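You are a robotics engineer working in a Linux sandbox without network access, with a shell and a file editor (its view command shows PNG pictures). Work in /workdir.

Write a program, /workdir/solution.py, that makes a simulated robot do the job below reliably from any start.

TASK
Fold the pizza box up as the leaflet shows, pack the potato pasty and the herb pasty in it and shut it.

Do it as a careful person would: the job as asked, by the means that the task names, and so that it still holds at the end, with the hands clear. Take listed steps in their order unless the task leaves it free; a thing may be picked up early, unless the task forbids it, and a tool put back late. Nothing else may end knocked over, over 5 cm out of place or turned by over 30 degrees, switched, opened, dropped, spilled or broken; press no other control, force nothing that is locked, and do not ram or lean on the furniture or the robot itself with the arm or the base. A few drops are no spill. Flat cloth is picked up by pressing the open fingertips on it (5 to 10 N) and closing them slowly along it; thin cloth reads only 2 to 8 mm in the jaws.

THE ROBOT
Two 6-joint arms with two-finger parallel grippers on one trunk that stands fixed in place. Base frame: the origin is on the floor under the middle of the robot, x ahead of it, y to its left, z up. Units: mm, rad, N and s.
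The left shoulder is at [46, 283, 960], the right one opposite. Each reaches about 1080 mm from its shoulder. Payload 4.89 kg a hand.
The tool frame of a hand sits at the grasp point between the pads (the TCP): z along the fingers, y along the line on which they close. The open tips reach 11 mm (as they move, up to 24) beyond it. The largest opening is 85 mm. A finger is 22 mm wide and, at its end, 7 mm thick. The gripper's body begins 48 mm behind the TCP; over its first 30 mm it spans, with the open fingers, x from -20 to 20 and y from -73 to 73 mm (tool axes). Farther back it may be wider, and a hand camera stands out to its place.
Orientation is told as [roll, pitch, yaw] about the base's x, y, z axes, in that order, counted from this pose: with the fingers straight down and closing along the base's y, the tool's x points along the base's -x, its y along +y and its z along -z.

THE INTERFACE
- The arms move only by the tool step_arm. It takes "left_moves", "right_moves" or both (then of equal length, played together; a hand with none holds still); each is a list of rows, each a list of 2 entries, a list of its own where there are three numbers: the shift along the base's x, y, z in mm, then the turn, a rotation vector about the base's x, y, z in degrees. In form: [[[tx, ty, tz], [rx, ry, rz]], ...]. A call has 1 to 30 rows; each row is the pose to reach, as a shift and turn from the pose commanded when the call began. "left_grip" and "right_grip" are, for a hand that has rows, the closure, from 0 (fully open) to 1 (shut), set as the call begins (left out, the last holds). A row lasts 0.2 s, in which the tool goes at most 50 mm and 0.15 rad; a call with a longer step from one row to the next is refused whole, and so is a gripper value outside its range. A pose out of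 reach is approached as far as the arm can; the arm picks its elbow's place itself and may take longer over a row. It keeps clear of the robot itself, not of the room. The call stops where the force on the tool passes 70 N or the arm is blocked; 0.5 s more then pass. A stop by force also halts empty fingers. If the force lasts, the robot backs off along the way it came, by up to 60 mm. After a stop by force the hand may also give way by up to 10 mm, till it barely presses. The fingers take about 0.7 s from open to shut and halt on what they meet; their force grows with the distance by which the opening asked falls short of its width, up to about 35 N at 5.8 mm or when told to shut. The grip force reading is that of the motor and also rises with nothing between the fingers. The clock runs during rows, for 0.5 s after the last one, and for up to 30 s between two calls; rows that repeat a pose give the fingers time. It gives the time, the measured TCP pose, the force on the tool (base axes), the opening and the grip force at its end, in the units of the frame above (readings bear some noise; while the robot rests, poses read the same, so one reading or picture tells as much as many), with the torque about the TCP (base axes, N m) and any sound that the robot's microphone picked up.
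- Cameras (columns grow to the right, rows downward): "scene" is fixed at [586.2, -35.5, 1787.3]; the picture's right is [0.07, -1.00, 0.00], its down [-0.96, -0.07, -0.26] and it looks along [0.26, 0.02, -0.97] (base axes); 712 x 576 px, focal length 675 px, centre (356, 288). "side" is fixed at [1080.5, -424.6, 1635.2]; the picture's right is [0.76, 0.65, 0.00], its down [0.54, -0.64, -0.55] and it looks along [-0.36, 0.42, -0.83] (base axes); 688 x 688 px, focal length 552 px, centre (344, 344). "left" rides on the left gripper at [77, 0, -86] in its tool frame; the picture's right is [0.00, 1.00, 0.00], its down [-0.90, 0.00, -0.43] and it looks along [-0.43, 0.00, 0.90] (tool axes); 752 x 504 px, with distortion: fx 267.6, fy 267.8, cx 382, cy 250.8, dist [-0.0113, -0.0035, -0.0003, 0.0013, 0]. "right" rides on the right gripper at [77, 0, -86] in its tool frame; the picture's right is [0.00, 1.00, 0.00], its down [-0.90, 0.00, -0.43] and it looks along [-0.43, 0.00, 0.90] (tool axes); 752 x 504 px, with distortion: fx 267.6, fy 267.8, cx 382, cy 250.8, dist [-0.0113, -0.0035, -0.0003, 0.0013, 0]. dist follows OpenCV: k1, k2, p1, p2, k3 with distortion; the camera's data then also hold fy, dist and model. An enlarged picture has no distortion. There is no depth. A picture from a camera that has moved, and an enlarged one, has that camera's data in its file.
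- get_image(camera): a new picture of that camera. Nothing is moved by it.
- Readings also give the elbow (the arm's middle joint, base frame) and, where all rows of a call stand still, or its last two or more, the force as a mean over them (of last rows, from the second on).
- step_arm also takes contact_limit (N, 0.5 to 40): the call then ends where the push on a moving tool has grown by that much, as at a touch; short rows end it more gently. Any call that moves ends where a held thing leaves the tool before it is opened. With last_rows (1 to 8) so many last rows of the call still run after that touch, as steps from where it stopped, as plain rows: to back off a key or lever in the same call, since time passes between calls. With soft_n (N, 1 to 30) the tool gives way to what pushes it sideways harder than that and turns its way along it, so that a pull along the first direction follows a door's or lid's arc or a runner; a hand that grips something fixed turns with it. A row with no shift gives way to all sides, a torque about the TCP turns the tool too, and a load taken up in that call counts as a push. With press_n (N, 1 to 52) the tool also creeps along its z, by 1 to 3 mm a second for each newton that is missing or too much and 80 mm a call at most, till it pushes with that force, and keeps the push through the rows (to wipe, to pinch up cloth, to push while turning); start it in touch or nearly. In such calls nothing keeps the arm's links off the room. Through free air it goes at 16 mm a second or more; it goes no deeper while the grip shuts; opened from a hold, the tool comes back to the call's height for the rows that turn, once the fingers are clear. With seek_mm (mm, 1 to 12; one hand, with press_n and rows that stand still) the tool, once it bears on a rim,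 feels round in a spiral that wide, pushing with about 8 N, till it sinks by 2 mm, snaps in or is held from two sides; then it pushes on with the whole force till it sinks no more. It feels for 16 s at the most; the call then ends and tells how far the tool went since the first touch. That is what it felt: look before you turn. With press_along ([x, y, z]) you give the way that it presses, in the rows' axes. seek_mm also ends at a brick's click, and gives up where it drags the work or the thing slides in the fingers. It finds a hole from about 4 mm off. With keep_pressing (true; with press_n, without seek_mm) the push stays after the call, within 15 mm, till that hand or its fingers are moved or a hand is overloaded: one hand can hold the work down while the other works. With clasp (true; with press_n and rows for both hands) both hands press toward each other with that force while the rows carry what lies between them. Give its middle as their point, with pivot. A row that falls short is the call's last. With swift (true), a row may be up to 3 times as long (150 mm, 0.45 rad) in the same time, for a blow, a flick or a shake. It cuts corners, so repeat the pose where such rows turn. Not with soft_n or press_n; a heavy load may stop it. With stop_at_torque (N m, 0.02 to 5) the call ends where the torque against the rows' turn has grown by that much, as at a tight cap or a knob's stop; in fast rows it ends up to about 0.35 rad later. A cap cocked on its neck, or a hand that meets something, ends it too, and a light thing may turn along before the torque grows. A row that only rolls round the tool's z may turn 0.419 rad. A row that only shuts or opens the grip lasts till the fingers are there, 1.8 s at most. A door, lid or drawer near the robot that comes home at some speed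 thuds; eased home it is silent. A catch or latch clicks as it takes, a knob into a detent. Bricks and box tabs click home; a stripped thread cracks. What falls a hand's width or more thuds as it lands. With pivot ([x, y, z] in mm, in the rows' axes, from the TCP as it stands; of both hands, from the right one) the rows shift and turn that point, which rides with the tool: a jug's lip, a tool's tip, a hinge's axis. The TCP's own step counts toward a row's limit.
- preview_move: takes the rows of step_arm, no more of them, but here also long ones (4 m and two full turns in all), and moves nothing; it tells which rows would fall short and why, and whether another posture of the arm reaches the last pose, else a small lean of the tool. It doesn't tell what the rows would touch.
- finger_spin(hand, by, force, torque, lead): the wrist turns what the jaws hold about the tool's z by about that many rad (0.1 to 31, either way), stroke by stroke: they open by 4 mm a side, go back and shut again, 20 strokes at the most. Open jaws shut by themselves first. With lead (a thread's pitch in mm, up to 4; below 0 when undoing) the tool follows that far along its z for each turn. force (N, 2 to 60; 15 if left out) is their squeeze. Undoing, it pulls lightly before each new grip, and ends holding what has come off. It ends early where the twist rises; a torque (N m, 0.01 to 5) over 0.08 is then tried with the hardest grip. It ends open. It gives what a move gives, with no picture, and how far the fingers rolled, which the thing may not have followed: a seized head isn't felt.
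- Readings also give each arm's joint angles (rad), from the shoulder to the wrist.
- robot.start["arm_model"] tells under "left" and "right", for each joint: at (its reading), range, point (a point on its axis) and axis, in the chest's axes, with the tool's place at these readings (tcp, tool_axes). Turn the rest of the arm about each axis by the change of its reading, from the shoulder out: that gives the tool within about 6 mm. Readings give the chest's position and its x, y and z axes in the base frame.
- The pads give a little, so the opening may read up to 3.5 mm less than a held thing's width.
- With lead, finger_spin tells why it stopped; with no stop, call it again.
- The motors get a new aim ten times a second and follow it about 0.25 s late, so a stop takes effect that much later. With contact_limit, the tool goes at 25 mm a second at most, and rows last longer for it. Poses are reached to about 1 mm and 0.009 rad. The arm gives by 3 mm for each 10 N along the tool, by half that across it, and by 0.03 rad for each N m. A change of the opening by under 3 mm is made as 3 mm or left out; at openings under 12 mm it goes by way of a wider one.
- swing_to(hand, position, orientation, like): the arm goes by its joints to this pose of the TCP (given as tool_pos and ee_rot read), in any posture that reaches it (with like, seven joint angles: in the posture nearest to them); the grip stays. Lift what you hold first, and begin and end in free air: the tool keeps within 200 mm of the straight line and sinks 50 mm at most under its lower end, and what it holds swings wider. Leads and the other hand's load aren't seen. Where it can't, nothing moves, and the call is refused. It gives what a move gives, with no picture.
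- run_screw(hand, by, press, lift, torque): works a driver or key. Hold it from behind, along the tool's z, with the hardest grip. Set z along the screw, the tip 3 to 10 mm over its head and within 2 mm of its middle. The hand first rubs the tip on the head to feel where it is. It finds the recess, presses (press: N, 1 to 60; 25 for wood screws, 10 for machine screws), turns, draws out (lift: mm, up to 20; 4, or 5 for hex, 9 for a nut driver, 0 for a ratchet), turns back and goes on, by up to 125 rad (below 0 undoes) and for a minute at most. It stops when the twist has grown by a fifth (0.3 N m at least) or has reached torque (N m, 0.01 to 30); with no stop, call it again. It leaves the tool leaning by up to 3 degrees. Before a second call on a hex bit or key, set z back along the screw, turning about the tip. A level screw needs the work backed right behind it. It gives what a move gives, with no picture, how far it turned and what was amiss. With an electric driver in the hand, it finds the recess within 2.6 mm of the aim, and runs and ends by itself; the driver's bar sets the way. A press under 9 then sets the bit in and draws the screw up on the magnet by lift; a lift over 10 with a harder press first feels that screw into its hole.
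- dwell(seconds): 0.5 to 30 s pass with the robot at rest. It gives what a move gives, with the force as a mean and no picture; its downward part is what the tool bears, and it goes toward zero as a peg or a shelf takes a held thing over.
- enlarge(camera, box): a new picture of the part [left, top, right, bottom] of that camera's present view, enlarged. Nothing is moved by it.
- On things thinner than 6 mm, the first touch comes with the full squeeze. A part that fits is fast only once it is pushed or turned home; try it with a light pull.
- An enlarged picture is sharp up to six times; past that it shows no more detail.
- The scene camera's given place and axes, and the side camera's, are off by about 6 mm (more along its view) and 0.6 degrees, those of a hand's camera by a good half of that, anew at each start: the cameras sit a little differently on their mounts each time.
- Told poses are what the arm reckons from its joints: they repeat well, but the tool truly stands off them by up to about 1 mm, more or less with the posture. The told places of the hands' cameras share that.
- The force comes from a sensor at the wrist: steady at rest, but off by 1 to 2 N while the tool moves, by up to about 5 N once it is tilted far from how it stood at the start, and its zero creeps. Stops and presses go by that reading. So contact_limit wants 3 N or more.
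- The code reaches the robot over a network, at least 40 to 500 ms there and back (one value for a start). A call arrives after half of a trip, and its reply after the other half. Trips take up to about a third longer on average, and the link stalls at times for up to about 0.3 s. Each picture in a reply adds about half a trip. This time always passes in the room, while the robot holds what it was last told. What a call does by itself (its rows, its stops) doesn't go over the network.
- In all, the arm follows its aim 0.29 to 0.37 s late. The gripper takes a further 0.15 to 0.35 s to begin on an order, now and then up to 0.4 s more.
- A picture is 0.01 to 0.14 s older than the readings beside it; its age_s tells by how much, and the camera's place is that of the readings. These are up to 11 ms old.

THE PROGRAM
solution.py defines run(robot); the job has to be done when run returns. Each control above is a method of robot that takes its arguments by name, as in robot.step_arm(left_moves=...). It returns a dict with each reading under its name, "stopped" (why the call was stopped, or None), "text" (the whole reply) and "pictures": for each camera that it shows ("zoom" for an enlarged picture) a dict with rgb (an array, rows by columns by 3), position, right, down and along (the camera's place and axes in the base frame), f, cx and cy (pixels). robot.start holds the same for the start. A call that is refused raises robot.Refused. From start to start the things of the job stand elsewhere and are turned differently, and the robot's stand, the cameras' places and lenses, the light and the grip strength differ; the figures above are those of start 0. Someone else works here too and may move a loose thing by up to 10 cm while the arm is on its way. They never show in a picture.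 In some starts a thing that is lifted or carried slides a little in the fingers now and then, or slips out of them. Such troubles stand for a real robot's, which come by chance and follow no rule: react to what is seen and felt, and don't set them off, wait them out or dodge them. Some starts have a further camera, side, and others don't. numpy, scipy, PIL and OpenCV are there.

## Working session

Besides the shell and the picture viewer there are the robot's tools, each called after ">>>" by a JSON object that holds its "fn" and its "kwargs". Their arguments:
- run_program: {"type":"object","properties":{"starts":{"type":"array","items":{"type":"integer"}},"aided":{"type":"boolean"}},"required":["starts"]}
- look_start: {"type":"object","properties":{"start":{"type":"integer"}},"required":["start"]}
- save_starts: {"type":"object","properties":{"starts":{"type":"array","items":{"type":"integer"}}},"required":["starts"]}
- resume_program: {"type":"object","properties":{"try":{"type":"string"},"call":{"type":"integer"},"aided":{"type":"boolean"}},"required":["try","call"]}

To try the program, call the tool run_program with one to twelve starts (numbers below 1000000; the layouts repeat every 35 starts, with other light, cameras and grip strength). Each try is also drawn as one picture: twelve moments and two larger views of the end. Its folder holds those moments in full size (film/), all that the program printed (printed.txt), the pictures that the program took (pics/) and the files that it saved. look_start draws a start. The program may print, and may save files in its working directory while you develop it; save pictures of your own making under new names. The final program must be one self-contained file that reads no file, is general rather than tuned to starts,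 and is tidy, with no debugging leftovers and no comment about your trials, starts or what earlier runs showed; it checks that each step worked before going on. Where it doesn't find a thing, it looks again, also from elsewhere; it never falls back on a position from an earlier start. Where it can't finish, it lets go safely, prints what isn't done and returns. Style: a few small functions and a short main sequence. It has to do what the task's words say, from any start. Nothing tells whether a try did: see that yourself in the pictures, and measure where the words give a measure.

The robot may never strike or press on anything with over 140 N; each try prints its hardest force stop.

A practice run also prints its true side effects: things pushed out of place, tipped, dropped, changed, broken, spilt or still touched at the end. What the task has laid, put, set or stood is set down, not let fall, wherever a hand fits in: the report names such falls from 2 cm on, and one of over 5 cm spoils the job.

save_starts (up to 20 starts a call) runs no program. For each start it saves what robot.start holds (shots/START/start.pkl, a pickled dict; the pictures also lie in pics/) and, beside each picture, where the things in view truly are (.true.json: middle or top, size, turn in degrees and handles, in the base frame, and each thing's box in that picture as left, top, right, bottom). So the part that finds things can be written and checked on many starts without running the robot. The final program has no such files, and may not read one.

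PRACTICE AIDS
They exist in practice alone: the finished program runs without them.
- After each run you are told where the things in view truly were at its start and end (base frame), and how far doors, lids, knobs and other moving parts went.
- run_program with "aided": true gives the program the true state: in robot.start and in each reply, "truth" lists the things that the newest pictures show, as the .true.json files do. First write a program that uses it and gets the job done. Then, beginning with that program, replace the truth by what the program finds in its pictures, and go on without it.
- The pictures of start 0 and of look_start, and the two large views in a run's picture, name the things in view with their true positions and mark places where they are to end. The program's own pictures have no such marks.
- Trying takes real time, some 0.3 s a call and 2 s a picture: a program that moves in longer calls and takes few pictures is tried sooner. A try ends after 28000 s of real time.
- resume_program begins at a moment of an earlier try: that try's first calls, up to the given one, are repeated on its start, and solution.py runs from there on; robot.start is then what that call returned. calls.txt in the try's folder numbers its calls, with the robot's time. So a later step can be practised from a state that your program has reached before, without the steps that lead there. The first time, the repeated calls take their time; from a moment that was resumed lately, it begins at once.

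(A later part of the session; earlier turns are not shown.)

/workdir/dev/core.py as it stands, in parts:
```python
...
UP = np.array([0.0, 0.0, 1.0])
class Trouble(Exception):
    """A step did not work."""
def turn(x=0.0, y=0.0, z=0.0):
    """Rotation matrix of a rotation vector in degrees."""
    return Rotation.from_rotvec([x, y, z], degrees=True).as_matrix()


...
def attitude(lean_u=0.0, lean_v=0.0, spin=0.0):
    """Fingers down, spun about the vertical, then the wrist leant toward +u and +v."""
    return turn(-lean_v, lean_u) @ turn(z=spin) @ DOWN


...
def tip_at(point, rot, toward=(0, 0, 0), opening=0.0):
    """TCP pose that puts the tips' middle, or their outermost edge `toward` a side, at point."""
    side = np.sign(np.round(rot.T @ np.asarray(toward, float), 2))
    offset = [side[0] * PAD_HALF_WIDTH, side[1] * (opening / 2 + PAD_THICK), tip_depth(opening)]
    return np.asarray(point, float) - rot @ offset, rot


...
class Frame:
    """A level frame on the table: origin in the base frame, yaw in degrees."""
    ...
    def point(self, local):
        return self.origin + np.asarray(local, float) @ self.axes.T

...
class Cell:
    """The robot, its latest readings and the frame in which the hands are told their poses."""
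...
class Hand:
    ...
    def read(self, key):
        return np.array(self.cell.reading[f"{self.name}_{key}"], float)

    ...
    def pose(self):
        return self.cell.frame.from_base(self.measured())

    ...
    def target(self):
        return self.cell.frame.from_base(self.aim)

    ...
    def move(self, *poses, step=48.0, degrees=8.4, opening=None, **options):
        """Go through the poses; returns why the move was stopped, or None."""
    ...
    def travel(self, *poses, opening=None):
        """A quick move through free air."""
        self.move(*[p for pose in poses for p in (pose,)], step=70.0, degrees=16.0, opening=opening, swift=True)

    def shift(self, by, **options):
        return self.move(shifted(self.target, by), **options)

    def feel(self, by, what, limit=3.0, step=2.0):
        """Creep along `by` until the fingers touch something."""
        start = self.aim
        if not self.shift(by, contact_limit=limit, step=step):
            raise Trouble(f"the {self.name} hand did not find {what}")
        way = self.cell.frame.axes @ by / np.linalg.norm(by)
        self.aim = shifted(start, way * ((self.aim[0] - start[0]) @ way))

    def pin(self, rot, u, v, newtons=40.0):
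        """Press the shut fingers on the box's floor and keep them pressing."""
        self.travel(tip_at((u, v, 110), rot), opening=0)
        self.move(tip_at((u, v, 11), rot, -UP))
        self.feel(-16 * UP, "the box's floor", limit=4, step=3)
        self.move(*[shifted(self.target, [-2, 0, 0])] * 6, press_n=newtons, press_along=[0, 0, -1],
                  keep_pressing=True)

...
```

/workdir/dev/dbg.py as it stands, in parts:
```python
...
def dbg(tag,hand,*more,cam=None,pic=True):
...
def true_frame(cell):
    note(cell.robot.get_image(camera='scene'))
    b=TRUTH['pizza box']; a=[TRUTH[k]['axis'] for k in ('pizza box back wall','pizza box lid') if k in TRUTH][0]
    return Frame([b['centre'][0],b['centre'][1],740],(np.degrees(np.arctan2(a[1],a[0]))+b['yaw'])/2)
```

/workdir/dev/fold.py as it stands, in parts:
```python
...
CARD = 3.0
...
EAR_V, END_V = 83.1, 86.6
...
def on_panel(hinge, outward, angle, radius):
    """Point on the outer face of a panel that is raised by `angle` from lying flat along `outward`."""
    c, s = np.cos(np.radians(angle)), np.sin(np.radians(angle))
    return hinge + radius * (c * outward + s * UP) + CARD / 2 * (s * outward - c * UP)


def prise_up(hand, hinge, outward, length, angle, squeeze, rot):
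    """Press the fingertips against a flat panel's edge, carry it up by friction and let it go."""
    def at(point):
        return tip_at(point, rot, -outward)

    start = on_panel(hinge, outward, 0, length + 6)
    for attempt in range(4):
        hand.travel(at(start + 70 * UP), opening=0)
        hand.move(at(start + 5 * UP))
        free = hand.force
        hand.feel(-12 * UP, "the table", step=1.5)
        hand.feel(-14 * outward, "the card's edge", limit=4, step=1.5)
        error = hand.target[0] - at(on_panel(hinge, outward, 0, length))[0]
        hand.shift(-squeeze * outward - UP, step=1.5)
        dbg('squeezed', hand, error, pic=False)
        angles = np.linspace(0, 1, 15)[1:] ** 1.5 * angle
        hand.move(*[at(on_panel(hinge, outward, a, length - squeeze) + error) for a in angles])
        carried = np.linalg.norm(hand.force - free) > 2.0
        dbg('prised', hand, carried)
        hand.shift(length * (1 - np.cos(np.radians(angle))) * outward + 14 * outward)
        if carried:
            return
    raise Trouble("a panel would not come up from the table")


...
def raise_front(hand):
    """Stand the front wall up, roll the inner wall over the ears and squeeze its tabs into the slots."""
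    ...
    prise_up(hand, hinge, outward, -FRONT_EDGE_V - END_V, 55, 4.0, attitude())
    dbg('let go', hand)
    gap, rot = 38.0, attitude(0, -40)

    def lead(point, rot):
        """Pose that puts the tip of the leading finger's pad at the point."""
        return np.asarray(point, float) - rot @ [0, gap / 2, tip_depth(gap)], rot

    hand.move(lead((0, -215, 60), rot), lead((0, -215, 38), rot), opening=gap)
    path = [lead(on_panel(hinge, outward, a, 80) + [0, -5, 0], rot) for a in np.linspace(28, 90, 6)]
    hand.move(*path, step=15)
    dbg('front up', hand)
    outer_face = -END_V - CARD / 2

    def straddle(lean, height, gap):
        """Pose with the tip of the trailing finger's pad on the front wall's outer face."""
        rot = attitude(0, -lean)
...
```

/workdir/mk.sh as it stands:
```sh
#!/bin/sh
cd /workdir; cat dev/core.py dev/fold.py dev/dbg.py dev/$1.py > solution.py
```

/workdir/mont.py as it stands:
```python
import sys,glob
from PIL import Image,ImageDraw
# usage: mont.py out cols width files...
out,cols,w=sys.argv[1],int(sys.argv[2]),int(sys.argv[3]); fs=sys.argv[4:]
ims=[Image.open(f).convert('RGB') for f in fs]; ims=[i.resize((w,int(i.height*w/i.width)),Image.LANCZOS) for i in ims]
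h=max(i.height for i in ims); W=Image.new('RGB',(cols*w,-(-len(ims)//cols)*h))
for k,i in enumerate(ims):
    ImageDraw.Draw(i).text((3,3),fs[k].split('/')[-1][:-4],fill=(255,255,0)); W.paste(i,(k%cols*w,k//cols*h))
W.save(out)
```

>>> {"fn": "resume_program", "kwargs": {"try": "010_start0", "call": 23, "aided": true}}

```text
start 0: the program crashed; ended at 177 s after 79 calls; force stops 0; side effects: pastybox is still touched; picture: runs/012_start0/film.png
truly, at the start (base frame, mm): pizza box middle [786.0, 38.0, 741.0], turned 4.0 degrees; potato pasty middle [869.0, -239.0, 763.0], turned -105.0 degrees; pizza box inside top [786.0, 40.0, 743.0], turned 4.0 degrees; herb pasty middle [963.0, -274.0, 763.0], turned -114.0 degrees; pizza box left lid wing middle [673.0, 251.0, 741.0], turned to 0.0 degrees (shut 90.0, open 0.0); pizza box left back ear middle [672.0, 140.0, 741.0], turned to 0.0 degrees (shut 90.0, open 0.0); pizza box lid middle [769.0, 255.0, 741.0], turned to 0.0 degrees (shut 90.0, open 0.0); pizza box back wall middle [778.0, 149.0, 741.0], turned to -0.0 degrees (shut 90.0, open 0.0); pizza box left side middle [680.0, 30.0, 741.0], turned to 0.0 degrees (shut 90.0, open 0.0); pizza box lid flap middle [762.0, 356.0, 741.0], turned to 0.0 degrees (shut 90.0, open 0.0); pizza box left front ear middle [689.0, -82.0, 741.0], turned to -0.0 degrees (shut 90.0, open 0.0); pizza box inner wall middle [799.0, -128.0, 741.0], turned to 0.0 degrees (shut 90.0, open 0.0); pizza box right lid wing middle [865.0, 265.0, 741.0], turned to 0.0 degrees (shut 90.0, open 0.0)
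truly, at the end (base frame, mm): pizza box middle [701.0, 148.0, 741.0], turned -3.0 degrees; potato pasty middle [869.0, -239.0, 763.0], turned -105.0 degrees; pizza box inside top [701.0, 150.0, 743.0], turned -3.0 degrees; herb pasty middle [963.0, -274.0, 763.0], turned -114.0 degrees; pizza box right side middle [790.0, 144.0, 765.0], turned to 71.9 degrees (shut 90.0, open 0.0); pizza box left side middle [612.0, 152.0, 765.0], turned to 72.7 degrees (shut 90.0, open 0.0); pizza box right back ear middle [767.0, 229.0, 773.0], turned to 90.0 degrees (shut 90.0, open 0.0); pizza box left back ear middle [642.0, 235.0, 773.0], turned to 89.1 degrees (shut 90.0, open 0.0); pizza box back wall middle [706.0, 260.0, 741.0], turned to 0.0 degrees (shut 90.0, open 0.0); pizza box right front ear middle [758.0, 63.0, 774.0], turned to 89.9 degrees (shut 90.0, open 0.0); pizza box inner wall middle [693.0, -18.0, 742.0], turned to -0.6 degrees (shut 90.0, open 0.0); pizza box left front ear middle [636.0, 67.0, 774.0], turned to 88.5 degrees (shut 90.0, open 0.0); pizza box front wall middle [696.0, 37.0, 742.0], turned to 0.6 degrees (shut 90.0, open 0.0); pizza box wall top middle [695.0, 9.0, 742.0], turned to -0.5 degrees (shut 90.0, open 0.0); pizza box lid middle [710.0, 366.0, 742.0], turned to -0.0 degrees (shut 90.0, open 0.0); pizza box right lid wing middle [807.0, 364.0, 742.0], turned to 0.0 degrees (shut 90.0, open 0.0)
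truly, parts that move: pizza box left lid wing turns from 90 (shut) to 0 (open) degrees: 0 at the start, 0 to 0 on the way, 0 at the end; pizza box left back ear turns from 90 (shut) to 0 (open) degrees: 0 at the start, -1.3 to 153.5 on the way, 89.1 at the end; pizza box lid turns from 90 (shut) to 0 (open) degrees: 0 at the start, 0 to 0 on the way, -0 at the end; pizza box back wall turns from 90 (shut) to 0 (open) degrees: -0 at the start, -0 to -0 on the way, 0 at the end; pizza box left side turns from 90 (shut) to 0 (open) degrees: 0 at the start, 0 to 78.1 on the way, 72.7 at the end; pizza box lid flap turns from 90 (shut) to 0 (open) degrees: 0 at the start, 0 to 0 on the way, 0 at the end; pizza box left front ear turns from 90 (shut) to 0 (open) degrees: -0 at the start, -1.3 to 152.5 on the way, 88.5 at the end; pizza box inner wall turns from 90 (shut) to 0 (open) degrees: 0 at the start, -0.7 to 0 on the way, -0.6 at the end
7s ear done: e=[-0.7  0.7 -0.2] F=[-0.1  0.1 -0.2] w=0.0 box [-1  0  1] -2 Ls=78 Rs=71 Lfe=-1 Rfe=-1 Lbe=-1 Rbe=90
87s ear held: e=[-0.1  0.7 -0.4] F=[0.6 0.1 0.2] w=0.0 box [-1  0  1] -2 Ls=73 Rs=71 Lfe=-1 Rfe=-1 Lbe=154 Rbe=90
89s ear done: e=[-0.1  0.7 -0.1] F=[ 0.4 -0.3 -0.4] w=0.0 box [-1  0  1] -2 Ls=73 Rs=71 Lfe=-1 Rfe=-1 Lbe=89 Rbe=90
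110s ear held: e=[-0.8 -0.2  0.2] F=[-0.2 -0.4  0.7] w=0.0 box [-2 -1  1] -2 Ls=73 Rs=72 Lfe=-1 Rfe=155 Lbe=89 Rbe=90
112s ear done: e=[0.3 0.2 0.3] F=[0.8 0.1 0.3] w=0.0 box [-2 -1  1] -2 Ls=73 Rs=72 Lfe=-1 Rfe=90 Lbe=89 Rbe=90
122s ear held: e=[-0.   0.2 -0.1] F=[ 0.1 -0.4  0.6] w=0.0 box [-2 -1  1] -2 Ls=73 Rs=72 Lfe=152 Rfe=90 Lbe=89 Rbe=90
125s ear done: e=[-0.2  0.1 -0.4] F=[ 0.1 -0.5 -0.1] w=0.0 box [-2 -1  1] -2 Ls=73 Rs=72 Lfe=88 Rfe=90 Lbe=89 Rbe=90
125s ears: e=[-0.2  0.1 -0.4] F=[ 0.1 -0.5 -0.1] w=0.0 box [-2 -1  1] -2 Ls=73 Rs=72 Lfe=88 Rfe=90 Lbe=89 Rbe=90
134s squeezed: e=[ 0.1 -2.7  1.1] F=[ -2.  -11.1   5.1] w=0.0   [0.  2.4 0.1]
138s prised: e=[ 0.1 -1.  -0.5] F=[ 0.1 -1.   0.1] w=0.0 box [-2 -1  1] -3 Ls=73 Rs=72 Lfe=88 Rfe=90 Lbe=89 Rbe=90 False
147s squeezed: e=[ 0.  -3.3  0.8] F=[ -3.2 -11.5   5. ] w=0.0   [0.  2.6 0.2]
150s prised: e=[-0.5  0.1 -0. ] F=[ 0.1 -0.7  0.5] w=0.0 box [-1 -1  1] -3 Ls=73 Rs=72 Lfe=88 Rfe=90 Lbe=89 Rbe=90 False
159s squeezed: e=[ 0.3 -3.4  1.1] F=[ -2.4 -11.2   4.6] w=0.0   [ 0.   2.8 -0.1]
163s prised: e=[-0.1 -0.2 -0.1] F=[ 0.4 -1.4  0.3] w=0.0 box [-1 -1  1] -3 Ls=73 Rs=72 Lfe=88 Rfe=90 Lbe=89 Rbe=90 False
172s squeezed: e=[ 0.3 -3.2  1.1] F=[ -2.5 -10.6   4.9] w=0.0   [-0.   2.7 -0. ]
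175s prised: e=[ 0.2  0.5 -0.3] F=[ 0.8 -0.9  0.4] w=0.0 box [-1 -1  1] -3 Ls=73 Rs=72 Lfe=88 Rfe=90 Lbe=89 Rbe=90 False
Traceback (most recent call last):
  File "solution.py", line 315, in run
    dbg('ears',R,cam='side'); raise_front(R); dbg('x',R,cam='side')
                              ~~~~~~~~~~~^^^
  File "solution.py", line 251, in raise_front
    prise_up(hand, hinge, outward, -FRONT_EDGE_V - END_V, 55, 4.0, attitude())
    ~~~~~~~~^^^^^^^^^^^^^^^^^^^^^^^^^^^^^^^^^^^^^^^^^^^^^^^^^^^^^^^^^^^^^^^^^^
  File "solution.py", line 201, in prise_up
    raise Trouble("a panel would not come up from the table")
<run_path>.Trouble: a panel would not come up from the table
```

```bash
cd /workdir; head -8 runs/012_start0/printed.txt | cut -c1-150; awk '{printf "%s:%s:%s ",$1,$2,substr($4,1,1)}' runs/012_start0/calls.txt | cut -c400-1000
sed -i 's/55, 4.0, attitude())/55, 4.0, attitude(spin=90))/' dev/fold.py
python3 - <<'EOF'
s=open('dev/fold.py').read()
s=s.replace("    hand.move(lead((0, -215, 60), rot), lead((0, -215, 38), rot), opening=gap)","    hand.travel(lead((0, -215, 80), rot), opening=gap)\n    hand.move(lead((0, -215, 38), rot))")
s=s.replace("range(4)","range(2)")
open('dev/fold.py','w').write(s)
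EOF
cat > dev/t2.py <<'EOF'
def mock_run(robot):
    cell=Cell(robot); cell.frame=true_frame(cell); L,R=cell.left,cell.right
    L.pin(attitude(0,28,0),0,5)
    raise_front(R)
def run(robot):
    cell=Cell(robot); cell.frame=Frame([700.5,148,740],-2.5); L,R=cell.left,cell.right
    raise_front(R); dbg('x',R,cam='side')
EOF
./mk.sh t2;python3 dev/mock.py 670 170 780 190
```

```text
46s squeezed: e=[4.1 0.3 2. ] F=[14.5 -2.6  0.1] w=0.0   [-0.8  0.  -1. ]
49s prised: e=[3.3 0.2 1.6] F=[11.9 -2.1  1.4] w=0.0 box [-1  0  1] -2 Ls=78 Rs=34 Lfe=-1 Lbe=-1 True
54s up: e=[ 0.8  0.8 -0.5] F=[ 3.8  1.3 -1.4] w=0.0 box [-1  0  1] -2 Ls=78 Rs=88 Lfe=-1 Lbe=-1
61s over: e=[0.8 0.1 2.2] F=[ 1.8 -2.8  3.8] w=0.0 box [-1  0  1] -2 Ls=78 Rs=135 Lfe=-1 Rfe=-2 Lbe=-1 Rbe=-2
63s side done: e=[-0.5  0.6  0.1] F=[ 0.   0.  -0.4] w=0.0 box [-1  0  1] -2 Ls=78 Rs=78 Lfe=-1 Rfe=-1 Lbe=-1 Rbe=-1
75s ear held: e=[-0.5  0.3 -0.4] F=[-0.4  0.3  0.2] w=0.0 box [-1  0  1] -2 Ls=78 Rs=71 Lfe=-1 Rfe=-1 Lbe=-1 Rbe=154
77s ear done: e=[-0.7  0.7 -0.2] F=[-0.1  0.1 -0.2] w=0.0 box [-1  0  1] -2 Ls=78 Rs=71 Lfe=-1 Rfe=-1 Lbe=-1 Rbe=90
87s ear held: e=[-0.1  0.7 -0.4] F=[0.6 0.1 0.2] w=0.0 box [-1  0  1] -2 Ls=73 Rs=71 Lfe=-1 Rfe=-1 Lbe=154 Rbe=90
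74.8:d 43:75.0:g 44:77.0:s 45:77.1:g 46:78.5:s 47:82.4:s 48:87.0:d 49:87.1:g 50:89.1:s 51:89.2:g 52:90.6:s 53:92.6:s 54:94.6:s 55:95.8:s 56:97.5:s 57:99.5:s 58:101.7:s 59:105.7:s 60:110.2:d 61:110.3:g 62:112.5:s 63:112.6:g 64:114.0:s 65:117.9:s 66:122.5:d 67:122.6:g 68:124.6:s 69:124.7:g 70:124.9:g 71:127.0:s 72:128.1:s 73:130.0:s 74:132.1:s 75:133.5:s 76:137.9:s 77:138.0:g 78:139.2:s 79:140.1:s 80:141.3:s 81:143.0:s 82:145.4:s 83:146.8:s 84:150.3:s 85:150.4:g 86:151.8:s 87:152.8:s 88:153.9:s 89:155.6:s 90:158.0:s 91:159.3:s 92:162.9:s 93:163.0:g 94:164.2:s 95:165.1:s 96:166.3:s 97:168.0:s 98:1
302 pin L.pin(attitude(0,28,0),0,5)                          el1.75 lim1.3 s0.9 gap442 low68 | el1.39 lim1.1 s0.9 gap447 low68 6s
303 raise_front raise_front(R)                               el1.10 lim1.0 s0.8 gap1 low70 | el0.47 lim0.7 s0.8 gap1 low70 36s
```

>>> {"fn": "resume_program", "kwargs": {"try": "012_start0", "call": 68, "aided": true}}

```text
start 0: the program crashed; ended at 176 s after 40 calls; force stops 0; side effects: pastybox is still touched; pastybox inner is still touched; picture: runs/013_start0/film.png
truly, at the start (base frame, mm): pizza box middle [786.0, 38.0, 741.0], turned 4.0 degrees; potato pasty middle [869.0, -239.0, 763.0], turned -105.0 degrees; pizza box inside top [786.0, 40.0, 743.0], turned 4.0 degrees; herb pasty middle [963.0, -274.0, 763.0], turned -114.0 degrees; pizza box left lid wing middle [673.0, 251.0, 741.0], turned to 0.0 degrees (shut 90.0, open 0.0); pizza box left back ear middle [672.0, 140.0, 741.0], turned to 0.0 degrees (shut 90.0, open 0.0); pizza box lid middle [769.0, 255.0, 741.0], turned to 0.0 degrees (shut 90.0, open 0.0); pizza box back wall middle [778.0, 149.0, 741.0], turned to -0.0 degrees (shut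 90.0, open 0.0); pizza box left side middle [680.0, 30.0, 741.0], turned to 0.0 degrees (shut 90.0, open 0.0); pizza box lid flap middle [762.0, 356.0, 741.0], turned to 0.0 degrees (shut 90.0, open 0.0); pizza box left front ear middle [689.0, -82.0, 741.0], turned to -0.0 degrees (shut 90.0, open 0.0); pizza box inner wall middle [799.0, -128.0, 741.0], turned to 0.0 degrees (shut 90.0, open 0.0); pizza box right lid wing middle [865.0, 265.0, 741.0], turned to 0.0 degrees (shut 90.0, open 0.0)
truly, at the end (base frame, mm): pizza box middle [701.0, 149.0, 741.0], turned -3.0 degrees; potato pasty middle [869.0, -239.0, 763.0], turned -105.0 degrees; pizza box inside top [701.0, 150.0, 743.0], turned -3.0 degrees; herb pasty middle [963.0, -274.0, 763.0], turned -114.0 degrees; pizza box wall top middle [697.0, 59.0, 794.0], turned to 7.0 degrees (shut 90.0, open 0.0); pizza box inner wall middle [697.0, 68.0, 820.0], turned to 19.6 degrees (shut 90.0, open 0.0); pizza box front wall middle [697.0, 60.0, 766.0], turned to 86.1 degrees (shut 90.0, open 0.0); pizza box right front ear middle [758.0, 63.0, 774.0], turned to 89.9 degrees (shut 90.0, open 0.0); pizza box left front ear middle [636.0, 67.0, 774.0], turned to 88.5 degrees (shut 90.0, open 0.0); pizza box right side middle [790.0, 145.0, 765.0], turned to 71.9 degrees (shut 90.0, open 0.0); pizza box left side middle [612.0, 152.0, 765.0], turned to 72.7 degrees (shut 90.0, open 0.0); pizza box right back ear middle [767.0, 229.0, 773.0], turned to 90.0 degrees (shut 90.0, open 0.0); pizza box left back ear middle [642.0, 235.0, 773.0], turned to 89.2 degrees (shut 90.0, open 0.0); pizza box back wall middle [706.0, 260.0, 741.0], turned to 0.0 degrees (shut 90.0, open 0.0); pizza box lid middle [710.0,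 366.0, 741.0], turned to -0.0 degrees (shut 90.0, open 0.0); pizza box right lid wing middle [807.0, 365.0, 742.0], turned to 0.0 degrees (shut 90.0, open 0.0)
truly, parts that move: pizza box left lid wing turns from 90 (shut) to 0 (open) degrees: 0 at the start, 0 to 0 on the way, 0 at the end; pizza box left back ear turns from 90 (shut) to 0 (open) degrees: 0 at the start, -1.3 to 153.5 on the way, 89.2 at the end; pizza box lid turns from 90 (shut) to 0 (open) degrees: 0 at the start, 0 to 0 on the way, -0 at the end; pizza box back wall turns from 90 (shut) to 0 (open) degrees: -0 at the start, -0 to -0 on the way, 0 at the end; pizza box left side turns from 90 (shut) to 0 (open) degrees: 0 at the start, 0 to 78.1 on the way, 72.7 at the end; pizza box lid flap turns from 90 (shut) to 0 (open) degrees: 0 at the start, 0 to 0 on the way, 0 at the end; pizza box left front ear turns from 90 (shut) to 0 (open) degrees: -0 at the start, -1.3 to 152.5 on the way, 88.5 at the end; pizza box inner wall turns from 90 (shut) to 0 (open) degrees: 0 at the start, -1 to 29.5 on the way, 19.6 at the end
]
137s prised: e=[-0.1  0.1 -0. ] F=[-0.3 -0.8  0.5] w=0.0 box [0 0 1] -3 Ls=73 Rs=72 Lfe=88 Rfe=90 Lbe=89 Rbe=90 F=2 T=-1 I=-1 False
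145s squeezed: e=[ 0.4 -3.7  1. ] F=[ -2.1 -11.6   4.3] w=0.0   [-0.   1.9  0.3]
149s prised: e=[ 0.2 -0.3  0.1] F=[ 1.3 -3.8  1.8] w=0.0 box [0 0 1] -3 Ls=73 Rs=72 Lfe=88 Rfe=90 Lbe=89 Rbe=90 F=46 T=11 I=10 True
150s let go: e=[ 0.5 -0.1 -0.5] F=[-0.3 -0.3  1.1] w=0.0 box [0 0 1] -3 Ls=73 Rs=72 Lfe=88 Rfe=90 Lbe=89 Rbe=90 F=17
157s front up: e=[ 0.2 -0.5 -0.4] F=[ 0.7 -1.5  0.4] w=38.4 box [0 0 1] -3 Ls=73 Rs=72 Lfe=88 Rfe=90 Lbe=89 Rbe=90 F=55 T=5 I=4
159s roll 40: e=[ 0.2 -0.5  0.5] F=[ 0.5 -2.   2.4] w=38.4 box [0 0 1] -3 Ls=73 Rs=72 Lfe=89 Rfe=90 Lbe=89 Rbe=90 F=87 T=1 I=1
161s roll 35: e=[ 0.7 -0.6  2.3] F=[ 0.3 -3.1  6.2] w=38.9 box [0 0 1] -3 Ls=73 Rs=72 Lfe=88 Rfe=90 Lbe=89 Rbe=90 F=86 T=-1
163s roll 28: e=[ 0.8 -1.1  6.5] F=[ 0.  -3.2 13.3] w=38.4 box [0 0 1] -3 Ls=73 Rs=72 Lfe=88 Rfe=90 Lbe=89 Rbe=90 F=85 T=1
164s roll 20: e=[ 0.8 -1.  13.9] F=[-5.  -5.2 27.9] w=38.4 box [0 0 1] -3 Ls=73 Rs=72 Lfe=88 Rfe=90 Lbe=89 Rbe=90 F=85 T=7 I=8
166s clamp 32: e=[ 0.8 -2.7 13.2] F=[ -8.8 -12.2  27.5] w=35.3 box [0 0 1] -3 Ls=73 Rs=72 Lfe=88 Rfe=90 Lbe=89 Rbe=90 F=80 T=12 I=19 12.1
168s clamp 26: e=[ 1.  -3.3 14.5] F=[ -4.3 -13.7  29.5] w=31.3 box [0 0 1] -3 Ls=73 Rs=72 Lfe=88 Rfe=90 Lbe=89 Rbe=90 F=81 T=2 I=30 22.5
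170s clamp 20: e=[ 1.  -0.4 15.2] F=[-4.7 -8.  29.5] w=30.4 box [0 1 1] -3 Ls=73 Rs=72 Lfe=88 Rfe=90 Lbe=89 Rbe=90 F=85 T=2 I=29 17.4
172s clamp 14: e=[ 1.1  1.7 15.9] F=[-4.7 -2.8 34.9] w=30.0 box [0 1 1] -3 Ls=73 Rs=72 Lfe=89 Rfe=90 Lbe=89 Rbe=90 F=87 T=4 I=27 20.4
173s clamp 8: e=[ 1.3  2.  15.8] F=[-8.2 -3.8 30.2] w=29.6 box [0 1 1] -3 Ls=73 Rs=72 Lfe=88 Rfe=90 Lbe=89 Rbe=90 F=84 T=7 I=27 20.1
Traceback (most recent call last):
  File "solution.py", line 306, in run
    raise_front(R); dbg('x',R,cam='side')
    ~~~~~~~~~~~^^^
  File "solution.py", line 277, in raise_front
    hand.move(*[hand.target] * 3, opening=25)
    ~~~~~~~~~^^^^^^^^^^^^^^^^^^^^^^^^^^^^^^^^
  File "solution.py", line 131, in move
    raise Trouble(f"the {self.name} hand was {stopped}")
<run_path>.Trouble: the right hand was stopped in row 3 (right hand): the held thing left the tool; the commanded pose is now the measured one
```

```bash
cd /workdir; ls runs/013_start0/pics/*.png | tr '\n' ' ' | sed 's/runs.013_start0.pics.//g'; head -2 runs/013_start0/printed.txt;  f=$(ls runs/013_start0/pics/*right.png | tail -9 | head -4); python3 mont.py pics/m.png 2 600 $f
```

```text
097_right.png 107_right.png 109_right.png 114_right.png 116_right.png 118_right.png 120_right.png 122_right.png 125_right.png 127_right.png 129_right.png 131_right.png 133_right.png 133s squeezed: e=[ 0.5 -3.7  1.1] F=[ -0.2 -12.8   5.2] w=0.0   [0.  1.7 0.1]
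137s prised: e=[-0.1  0.1 -0. ] F=[-0.3 -0.8  0.5] w=0.0 box [0 0 1] -3 Ls=73 Rs=72 Lfe=88 Rfe=90 Lbe=89 Rbe=90 F=2 T=-1 I=-1 False
```

View /workdir/pics/m.png

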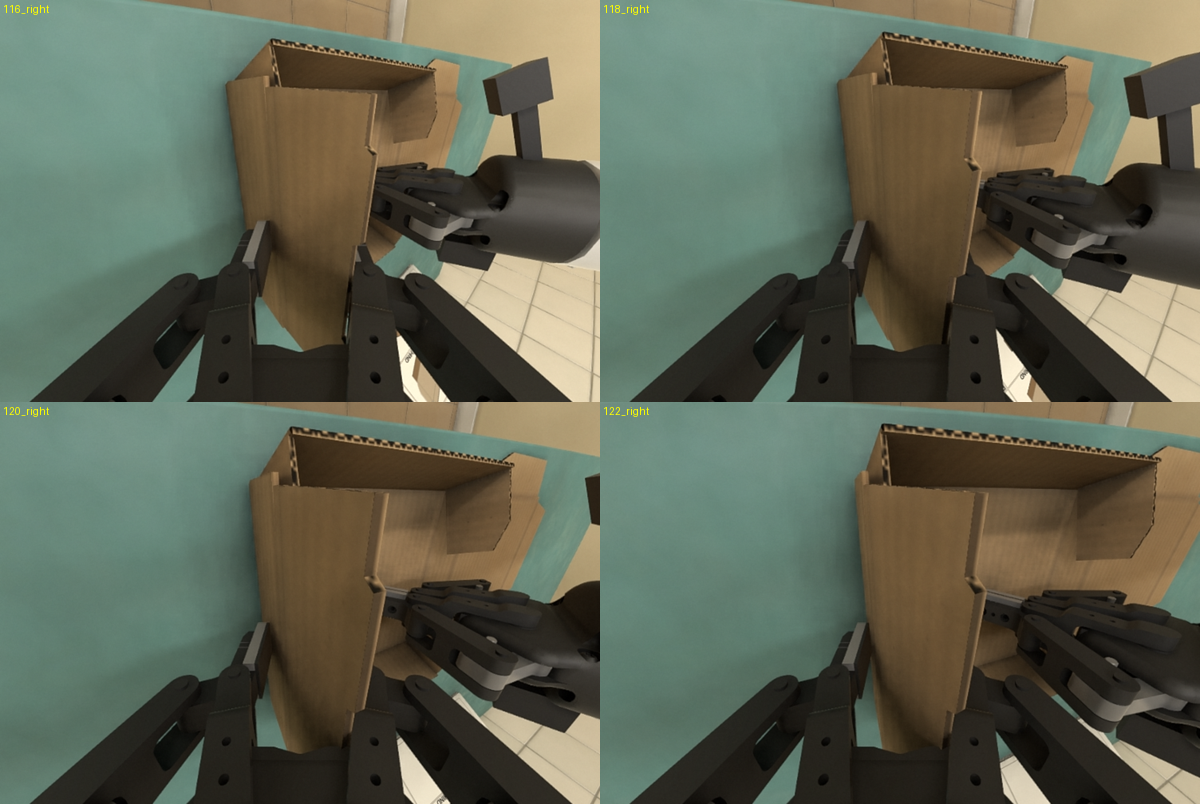

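```bash
cd /workdir
cat > dev/t3.py <<'EOF'
def run(robot):
    cell=Cell(robot); cell.frame=Frame([700.5,148,740],-2.5); h=cell.right
    hinge, out = np.array([0, -END_V, CARD / 2]), np.array([0.0, -1.0, 0.0]); Ln=104.2
    for name,rot,q in (('narrow',attitude(spin=90),4),('narrow',attitude(spin=90),2.5)):
        at=lambda p: tip_at(p,rot,-out)
        s=on_panel(hinge,out,0,Ln+5)
        h.travel(at(s+70*UP),opening=0); h.move(at(s+4*UP)); h.feel(-12*UP,'t',step=1.5); dbg('table',h,pic=False); h.feel(-14*out,'e',limit=4,step=1.5)
        err=h.target[0]-at(on_panel(hinge,out,0,Ln))[0]; p0=at(on_panel(hinge,out,0,Ln))[0]; dbg('edge',h,err)
        robot.enlarge(camera='right',box=[340,240,425,310])
        for a in (0,1,2,4,7,11):
            h.move(at(on_panel(hinge,out,a,Ln-q)+err),step=2); dbg(f'{a}',h,h.pose[0]-p0)
        h.shift(15*out); dbg('off',h)
EOF
./mk.sh t3
```

```text
(no output)
```

>>> {"fn": "resume_program", "kwargs": {"try": "012_start0", "call": 68, "aided": true}}

```text
start 0: the program ran to its end; ended at 155 s after 40 calls; force stops 0; side effects: pastybox is still touched; picture: runs/014_start0/film.png
truly, at the start (base frame, mm): pizza box middle [786.0, 38.0, 741.0], turned 4.0 degrees; potato pasty middle [869.0, -239.0, 763.0], turned -105.0 degrees; pizza box inside top [786.0, 40.0, 743.0], turned 4.0 degrees; herb pasty middle [963.0, -274.0, 763.0], turned -114.0 degrees; pizza box left lid wing middle [673.0, 251.0, 741.0], turned to 0.0 degrees (shut 90.0, open 0.0); pizza box left back ear middle [672.0, 140.0, 741.0], turned to 0.0 degrees (shut 90.0, open 0.0); pizza box lid middle [769.0, 255.0, 741.0], turned to 0.0 degrees (shut 90.0, open 0.0); pizza box back wall middle [778.0, 149.0, 741.0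], turned to -0.0 degrees (shut 90.0, open 0.0); pizza box left side middle [680.0, 30.0, 741.0], turned to 0.0 degrees (shut 90.0, open 0.0); pizza box lid flap middle [762.0, 356.0, 741.0], turned to 0.0 degrees (shut 90.0, open 0.0); pizza box left front ear middle [689.0, -82.0, 741.0], turned to -0.0 degrees (shut 90.0, open 0.0); pizza box inner wall middle [799.0, -128.0, 741.0], turned to 0.0 degrees (shut 90.0, open 0.0); pizza box right lid wing middle [865.0, 265.0, 741.0], turned to 0.0 degrees (shut 90.0, open 0.0)
truly, at the end (base frame, mm): pizza box middle [701.0, 148.0, 741.0], turned -3.0 degrees; potato pasty middle [869.0, -239.0, 763.0], turned -105.0 degrees; pizza box inside top [701.0, 150.0, 743.0], turned -3.0 degrees; herb pasty middle [963.0, -274.0, 763.0], turned -114.0 degrees; pizza box inner wall middle [693.0, -18.0, 742.0], turned to 0.6 degrees (shut 90.0, open 0.0); pizza box wall top middle [694.0, 9.0, 742.0], turned to 0.5 degrees (shut 90.0, open 0.0); pizza box right side middle [790.0, 144.0, 765.0], turned to 71.9 degrees (shut 90.0, open 0.0); pizza box left side middle [612.0, 152.0, 765.0], turned to 72.7 degrees (shut 90.0, open 0.0); pizza box right back ear middle [767.0, 229.0, 773.0], turned to 90.0 degrees (shut 90.0, open 0.0); pizza box left back ear middle [642.0, 235.0, 773.0], turned to 89.2 degrees (shut 90.0, open 0.0); pizza box back wall middle [706.0, 260.0, 741.0], turned to 0.0 degrees (shut 90.0, open 0.0); pizza box right front ear middle [758.0, 62.0, 774.0], turned to 89.9 degrees (shut 90.0, open 0.0); pizza box front wall middle [696.0, 37.0, 741.0], turned to -0.0 degrees (shut 90.0, open 0.0); pizza box left front ear middle [636.0, 67.0, 774.0], turned to 88.5 degrees (shut 90.0, open 0.0);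 pizza box lid middle [710.0, 365.0, 741.0], turned to -0.0 degrees (shut 90.0, open 0.0); pizza box right lid wing middle [807.0, 364.0, 742.0], turned to 0.0 degrees (shut 90.0, open 0.0)
truly, parts that move: pizza box left lid wing turns from 90 (shut) to 0 (open) degrees: 0 at the start, 0 to 0 on the way, 0 at the end; pizza box left back ear turns from 90 (shut) to 0 (open) degrees: 0 at the start, 0 to 89.2 on the way, 89.2 at the end; pizza box lid turns from 90 (shut) to 0 (open) degrees: 0 at the start, 0 to 0 on the way, -0 at the end; pizza box back wall turns from 90 (shut) to 0 (open) degrees: -0 at the start, -0 to -0 on the way, 0 at the end; pizza box left side turns from 90 (shut) to 0 (open) degrees: 0 at the start, 0 to 72.7 on the way, 72.7 at the end; pizza box lid flap turns from 90 (shut) to 0 (open) degrees: 0 at the start, 0 to 0 on the way, 0 at the end; pizza box left front ear turns from 90 (shut) to 0 (open) degrees: -0 at the start, -0 to 88.5 on the way, 88.5 at the end; pizza box inner wall turns from 90 (shut) to 0 (open) degrees: 0 at the start, 0 to 5.2 on the way, 0.6 at the end
129s table: e=[0.7 0.4 0. ] F=[-0.9 -0.7  1.9] w=0.0  
131s edge: e=[0.4 0.  0.1] F=[-1.4 -2.8  1.5] w=0.0 box [0 0 1] -2 Ls=73 Rs=72 Lfe=88 Rfe=90 Lbe=89 Rbe=90 [-0.   1.4 -0. ]
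133s 0: e=[ 0.7 -3.7  0.2] F=[ -0.7 -11.7   3.1] w=0.0 box [0 0 1] -3 Ls=73 Rs=72 Lfe=88 Rfe=90 Lbe=89 Rbe=90 [0.7 1.7 0.2]
134s 1: e=[ 0.6 -3.6 -0.7] F=[  0.6 -11.2   0.5] w=0.0 box [0 0 1] -3 Ls=73 Rs=72 Lfe=88 Rfe=90 Lbe=89 Rbe=90 [0.6 1.8 1. ]
135s 2: e=[ 0.5 -3.5 -0.8] F=[  0.5 -11.    0.3] w=0.0 box [0 0 1] -3 Ls=73 Rs=72 Lfe=88 Rfe=90 Lbe=89 Rbe=90 F=1 [0.5 1.9 2.7]
136s 4: e=[ 0.4 -3.4 -1.6] F=[  0.1 -10.6   1.1] w=0.0 box [0 0 1] -3 Ls=73 Rs=72 Lfe=88 Rfe=90 Lbe=89 Rbe=90 F=2 [0.4 2.1 5.4]
138s 7: e=[ 0.6 -3.4 -0.9] F=[  0.1 -10.4  -0.1] w=0.0 box [0 0 1] -3 Ls=73 Rs=72 Lfe=88 Rfe=90 Lbe=89 Rbe=90 F=4 T=3 I=2 [ 0.6  2.6 11.3]
140s 11: e=[ 0.5 -2.8 -0.4] F=[-0.3 -9.5  0.7] w=0.0 box [0 0 1] -3 Ls=73 Rs=72 Lfe=88 Rfe=90 Lbe=89 Rbe=90 F=5 T=6 I=5 [ 0.5  4.1 18.7]
141s off: e=[ 0.2  0.2 -0.4] F=[ 0.3 -0.5  0.8] w=0.0 box [0 0 1] -3 Ls=73 Rs=72 Lfe=88 Rfe=90 Lbe=89 Rbe=90
145s table: e=[-0.1 -0.2  0. ] F=[-0.2  0.8  2. ] w=0.0  
146s edge: e=[ 0.1  0.  -0.2] F=[0.5 0.  2.3] w=0.0 box [0 0 1] -3 Ls=73 Rs=72 Lfe=88 Rfe=90 Lbe=89 Rbe=90 [ 0.  -2.6  0.1]
147s 0: e=[ 0.2 -0.6  0.1] F=[-0.  -1.2  1.3] w=0.0 box [0 0 1] -3 Ls=73 Rs=72 Lfe=88 Rfe=90 Lbe=89 Rbe=90 [ 0.2 -0.7  0.2]
148s 1: e=[ 0.5  0.1 -0.2] F=[ 0.  -0.6  0.5] w=0.0 box [0 0 1] -3 Ls=73 Rs=72 Lfe=88 Rfe=90 Lbe=89 Rbe=90 [0.5 0.  1.7]
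150s 2: e=[-0.1 -0.  -0.4] F=[ 0.1 -0.3  0.5] w=0.0 box [0 0 1] -3 Ls=73 Rs=72 Lfe=88 Rfe=90 Lbe=89 Rbe=90 [-0.1 -0.1  3.3]
151s 4: e=[ 0.6 -0.2 -0.4] F=[-0.1 -0.6  0.2] w=0.0 box [0 0 1] -3 Ls=73 Rs=72 Lfe=88 Rfe=90 Lbe=89 Rbe=90 [ 0.6 -0.2  6.8]
152s 7: e=[ 0.4 -0.9 -0.2] F=[-0.3 -0.3 -0.3] w=0.0 box [0 0 1] -3 Ls=73 Rs=72 Lfe=88 Rfe=90 Lbe=89 Rbe=90 [ 0.4 -0.4 12.3]
154s 11: e=[0.1 0.1 0.2] F=[ 0.  -0.3  0.2] w=0.0 box [0 0 1] -3 Ls=73 Rs=72 Lfe=88 Rfe=90 Lbe=89 Rbe=90 [ 0.1  1.6 19.7]
155s off: e=[-0.4 -0.4  0.2] F=[ 0.1 -0.6  1.1] w=0.0 box [0 0 1] -3 Ls=73 Rs=72 Lfe=88 Rfe=90 Lbe=89 Rbe=90
```

```bash
cd /workdir; cat $(ls -d runs/* | tail -1)/printed.txt | sed 's/Ls=.*Rbe=[0-9]*//; s/w=0.0//' | head -8
```

```text
129s table: e=[0.7 0.4 0. ] F=[-0.9 -0.7  1.9]   
131s edge: e=[0.4 0.  0.1] F=[-1.4 -2.8  1.5]  box [0 0 1] -2  [-0.   1.4 -0. ]
133s 0: e=[ 0.7 -3.7  0.2] F=[ -0.7 -11.7   3.1]  box [0 0 1] -3  [0.7 1.7 0.2]
134s 1: e=[ 0.6 -3.6 -0.7] F=[  0.6 -11.2   0.5]  box [0 0 1] -3  [0.6 1.8 1. ]
135s 2: e=[ 0.5 -3.5 -0.8] F=[  0.5 -11.    0.3]  box [0 0 1] -3  F=1 [0.5 1.9 2.7]
136s 4: e=[ 0.4 -3.4 -1.6] F=[  0.1 -10.6   1.1]  box [0 0 1] -3  F=2 [0.4 2.1 5.4]
138s 7: e=[ 0.6 -3.4 -0.9] F=[  0.1 -10.4  -0.1]  box [0 0 1] -3  F=4 T=3 I=2 [ 0.6  2.6 11.3]
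140s 11: e=[ 0.5 -2.8 -0.4] F=[-0.3 -9.5  0.7]  box [0 0 1] -3  F=5 T=6 I=5 [ 0.5  4.1 18.7]
```

```bash
cd /workdir
cat > dev/see.py <<'EOF'


# The blank, in its own frame: origin under the floor's middle, u across, v toward the lid (mm).
CARD = 3.0
SIDE_U, WALL, EAR_V, END_V = 81.4, 49.2, 83.1, 86.6
WING_U, WING, LID, FLAP = 77.0, 41.0, 162.8, 41.0
FRONT_EDGE_V = -190.8
HALF_OUTLINE = [(0, -190.8), (28.5, -190.8), (31, -193.8), (61, -193.8), (63.5, -190.8), (75.5, -190.8),
                (79, -143), (85, -144.5), (118, -144.5), (128.7, -124), (128.7, -85), (130.6, -85),
                (130.6, 85), (128.7, 85), (128.7, 118), (118, 139), (84, 139), (84, 143), (92.7, 148),
                (102, 157.7), (110, 170), (118, 186.5), (118, 276), (78.5, 293), (78.5, 298.5),
                (72, 300), (60, 340), (0, 340)]
OUTLINE = np.array(HALF_OUTLINE + [(-u, v) for u, v in HALF_OUTLINE[-2:0:-1]], float)
TABLE_HEIGHT = 740.0
MAP_STEP = 2.0
MAP_X, MAP_Y = np.arange(400, 1300, MAP_STEP), np.arange(-700, 800, MAP_STEP)


def project(picture, points):
    offset = points - np.array(picture["position"])
    depth = np.maximum(offset @ np.array(picture["along"]), 1.0)
    x, y = offset @ np.array(picture["right"]) / depth, offset @ np.array(picture["down"]) / depth
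    if picture.get("dist") is not None:
        k1, k2, p1, p2, k3 = picture["dist"]
        r2 = np.minimum(x * x + y * y, 4.0)
        gain = 1 + k1 * r2 + k2 * r2 ** 2 + k3 * r2 ** 3
        x, y = (x * gain + 2 * p1 * x * y + p2 * (r2 + 2 * x * x),
                y * gain + p1 * (r2 + 2 * y * y) + 2 * p2 * x * y)
    return picture["cx"] + picture["f"] * x - 0.5, picture["cy"] + picture.get("fy", picture["f"]) * y - 0.5


def colours_at(picture, points):
    """The picture's colours at a 2-D array of points in space; black outside the picture."""
    columns, rows = project(picture, points)
    image = cv2.GaussianBlur(np.asarray(picture["rgb"], np.float32), (0, 0), 0.7)
    return cv2.remap(image, columns.astype(np.float32), rows.astype(np.float32), cv2.INTER_LINEAR)


def warmth(colours):
    """Above 0 for card, wood and pastry, below 0 for the green table, about 0 for grey things."""
    return (colours[..., 0] - colours[..., 1]) / (colours[..., 0] + colours[..., 1] + 40.0)


def is_table(colours):
    return (warmth(colours) < -0.035) & (colours[..., 1] > 0.88 * colours[..., 2])


def top_view(picture, height):
    return colours_at(picture, np.stack(np.broadcast_arrays(MAP_X[:, None], MAP_Y, height), -1))


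def map_cells(points):
    """Row and column in a top view."""
    return (np.asarray(points)[..., :2] - [MAP_X[0], MAP_Y[0]]) / MAP_STEP


def outline_samples(spacing=5.0):
    """Points along the blank's outline with their outward normals."""
    points, normals = [], []
    for a, b in zip(OUTLINE, np.roll(OUTLINE, -1, 0)):
        length = np.linalg.norm(b - a)
        for along in np.arange(3.0, length - 2.0, spacing):
            points.append([*(a + (b - a) * along / length), 0.0])
            normals.append([(b - a)[1] / length, (a - b)[0] / length, 0.0])
    return np.array(points), np.array(normals)


def search_blank(picture, height):
    """Rough pose of the flat blank: card inside its outline and table around it."""
    view = top_view(picture, height)[::2, ::2]
    table, card = is_table(view).astype(np.float32), (warmth(view) > 0.05).astype(np.float32)
    table, card = (np.pad(m, 100) for m in (table, card))
    best = (-np.inf, None)
    for yaw in range(-180, 180, 4):
        inside = np.zeros((201, 201), np.uint8)
        corners = OUTLINE @ turn(z=yaw)[:2, :2].T / (2 * MAP_STEP) + 100
        cv2.fillPoly(inside, [np.round(corners[:, ::-1]).astype(np.int32)], 1)
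        rim = (cv2.dilate(inside, np.ones((9, 9))) - inside).astype(np.float32)
        inside = inside.astype(np.float32)
        score = (cv2.matchTemplate(table, rim / rim.sum() - 3 * inside / inside.sum(), cv2.TM_CCORR)
                 + cv2.matchTemplate(card, 0.5 * inside / inside.sum(), cv2.TM_CCORR))
        row, column = np.unravel_index(score.argmax(), score.shape)
        if score[row, column] > best[0]:
            best = score[row, column], Frame((MAP_X[2 * row], MAP_Y[2 * column], height), yaw)
    return best[1]


def fit_blank(picture, frame):
    """Refine the blank's pose on its edges; also returns the share of the outline that agrees."""
    points, normals = outline_samples()
    for reach in (18.0, 10.0, 6.0, 6.0):
        spots, ways = frame.point(points), normals @ frame.axes.T
        hidden_side = np.sum(ways * (np.array(picture["position"]) - spots), 1) < 0
        spots[:, 2] += CARD * hidden_side
        steps = np.linspace(-reach, reach, 49)
        colours = colours_at(picture, spots[:, None] + steps[:, None] * ways[:, None])
        red = colours[..., 0] - colours[..., 1]
        inner, outer = red[:, :4].mean(1), red[:, -4:].mean(1)
        usable = (warmth(colours[:, :4]).min(1) > 0.04) & is_table(colours[:, -4:]).all(1)
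        if usable.sum() < 30:
            return frame, 0.0
        offsets = ((red > ((inner + outer) / 2)[:, None]).mean(1) * 2 - 1)[usable] * reach
        levers = np.cross(spots - frame.origin, ways)[usable, 2]
        terms = np.c_[ways[usable, :2], levers * np.pi / 180]
        fit = optimize.least_squares(lambda d: terms @ d - offsets, np.zeros(3), loss="cauchy", f_scale=reach / 6)
        frame = Frame(frame.origin + [*fit.x[:2], 0], frame.yaw + fit.x[2])
    return frame, np.sum(np.abs(fit.fun) < 2.5) / len(points)


def table_edge(picture, height):
    """x of the table's near edge."""
    table = ndimage.binary_opening(is_table(top_view(picture, height)), iterations=2)
    labels, count = ndimage.label(table)
    if count == 0:
        raise Trouble("the table is not in view")
    table = labels == 1 + np.argmax(np.bincount(labels.ravel())[1:])
    starts = MAP_X[table.argmax(0)[table.any(0)]]
    votes = np.sum(np.abs(starts[:, None] - starts) <= 3, 1) * (starts < np.percentile(starts, 60))
    return float(np.mean(starts[np.abs(starts - starts[votes.argmax()]) <= 5])) - MAP_STEP / 2
EOF
sed -i 's#dev/core.py dev/fold.py#dev/core.py dev/see.py dev/fold.py#' mk.sh
cat > tv.py <<'EOF'
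import pickle,json,time,numpy as np
exec(open('dev/core.py').read()+open('dev/see.py').read())
np.set_printoptions(precision=1,suppress=True)
for s in range(20):
    st=pickle.load(open(f'shots/{s}/start.pkl','rb'))
    b=[t for c in('scene','side') for t in json.load(open(f'shots/{s}/pics/000_{c}.true.json'))['things'] if t['name']=='pizza box'][0]
    t=time.time(); f0=search_blank(st['pictures']['scene'],740.); o=f"{s} {time.time()-t:.1f}s "
    for c in ('scene','side','left'):
        f,q=fit_blank(st['pictures'][c],f0); e=table_edge(st['pictures'][c],740.)
        o+=f"| {(f.origin-b['centre'])[:2]} {f.yaw-b['yaw']:.1f} q{q:.2f} e{e-(f.origin-b['centre'])[0]:.0f} "
    print(o)
EOF
python3 tv.py
```

```text
0 0.7s | [10.3 -8.7] -0.0 q0.96 e579 | [ 6. -1.] 0.2 q0.95 e583 | [ 1.5 -3. ] 0.4 q0.77 e573 
1 0.6s | [-5.5 -2.2] 0.2 q0.93 e439 | [-8.  -1.5] -0.1 q0.94 e574 | [ 1.7 -0.8] 0.5 q0.65 e576 
2 0.7s | [ 0.9 -6.7] -0.6 q0.86 e628 | [-2.8 -0.5] -0.8 q0.89 e622 | [5.1 3.2] -0.5 q0.49 e940 
3 0.7s | [14.5  3.1] 0.2 q0.83 e628 | [-0.3  0.7] 0.2 q0.91 e610 | [-1.  -0.9] 0.6 q0.72 e831 
4 0.7s | [-13.8  -9.4] 1.0 q0.68 e586 | [0.5 6. ] 0.2 q0.82 e724 | [4.4 0.9] 0.4 q0.70 e580 
5 0.7s | [ -1.  -15.4] -0.1 q0.86 e581 | [-2.3 -1.5] -0.4 q0.98 e1045 | [1.1 2.1] -0.5 q0.83 e577 
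6 0.6s | [-1.3 17. ] 0.5 q0.80 e634 | [2.9 8.1] -0.4 q0.79 e631 | [2.1 0.9] -0.3 q0.72 e621 
7 0.7s | [-9.2 25.8] -0.0 q0.87 e577 | [-9. 27.] 0.0 q0.00 e588 | [-0.5  4.4] -0.2 q0.86 e581 
8 0.6s | [3. 6.] -0.6 q0.84 e632 | [-5.1  1.5] -0.2 q0.76 e631 | [5.2 3.2] -0.2 q0.70 e622 
9 0.8s | [15.8 -1.5] -0.5 q0.89 e576 | [-7.8 -3. ] -0.2 q0.97 e580 | [0.2 0.2] -0.1 q0.71 e579 
10 0.7s | [ 1. -2.] 0.8 q0.92 e632 | [10.1  4.7] -0.1 q0.81 e631 | [-0.2 -1.9] 0.3 q0.63 e624 
11 0.7s | [-1.7  7.3] 0.9 q0.98 e579 | [0.6 6.8] 0.5 q0.97 e574 | [3.1 7.1] 0.0 q0.42 e573 
12 0.7s | [-4.2 26.6] 0.7 q0.90 e682 | [ 6.8 -1.2] -0.2 q0.88 e681 | [ 0.4 -2.2] 0.6 q0.74 e984 
13 0.7s | [12.7 15. ] -0.2 q0.72 e579 | [14. 14.] 1.0 q0.00 e545 | [-1.5  2. ] -0.3 q0.66 e578 
14 0.7s | [-8.1 -4.7] 0.5 q0.72 e578 | [4.  8.5] -0.1 q0.50 e580 | [1.2 6.4] 0.6 q0.55 e581 
15 0.7s | [-20.    3.7] 0.4 q0.65 e633 | [ 0.1 -0.3] 0.6 q0.74 e632 | [-13.6  10.2] 0.2 q0.29 e641 
16 0.7s | [-7. -3.] 1.0 q0.00 e577 | [-7.   2.1] -0.7 q0.85 e582 | [2.6 5.6] -0.2 q0.67 e578 
17 0.7s | [-16.4  -4.6] -0.1 q0.77 e583 | [-6.9  8.9] -0.3 q0.97 e583 | [-1.5  1.9] -0.3 q0.76 e1019 
18 0.7s | [-5.9  9.9] 0.1 q0.95 e682 | [ 2.1 -9.7] -0.1 q0.97 e680 | [ 6.1 13.2] 0.3 q0.43 e672 
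19 0.8s | [-1.   2.8] -0.5 q0.88 e576 | [ 2.6 -7. ] -0.8 q0.77 e575 | [0.2 2.8] -0.0 q0.81 e572 
```

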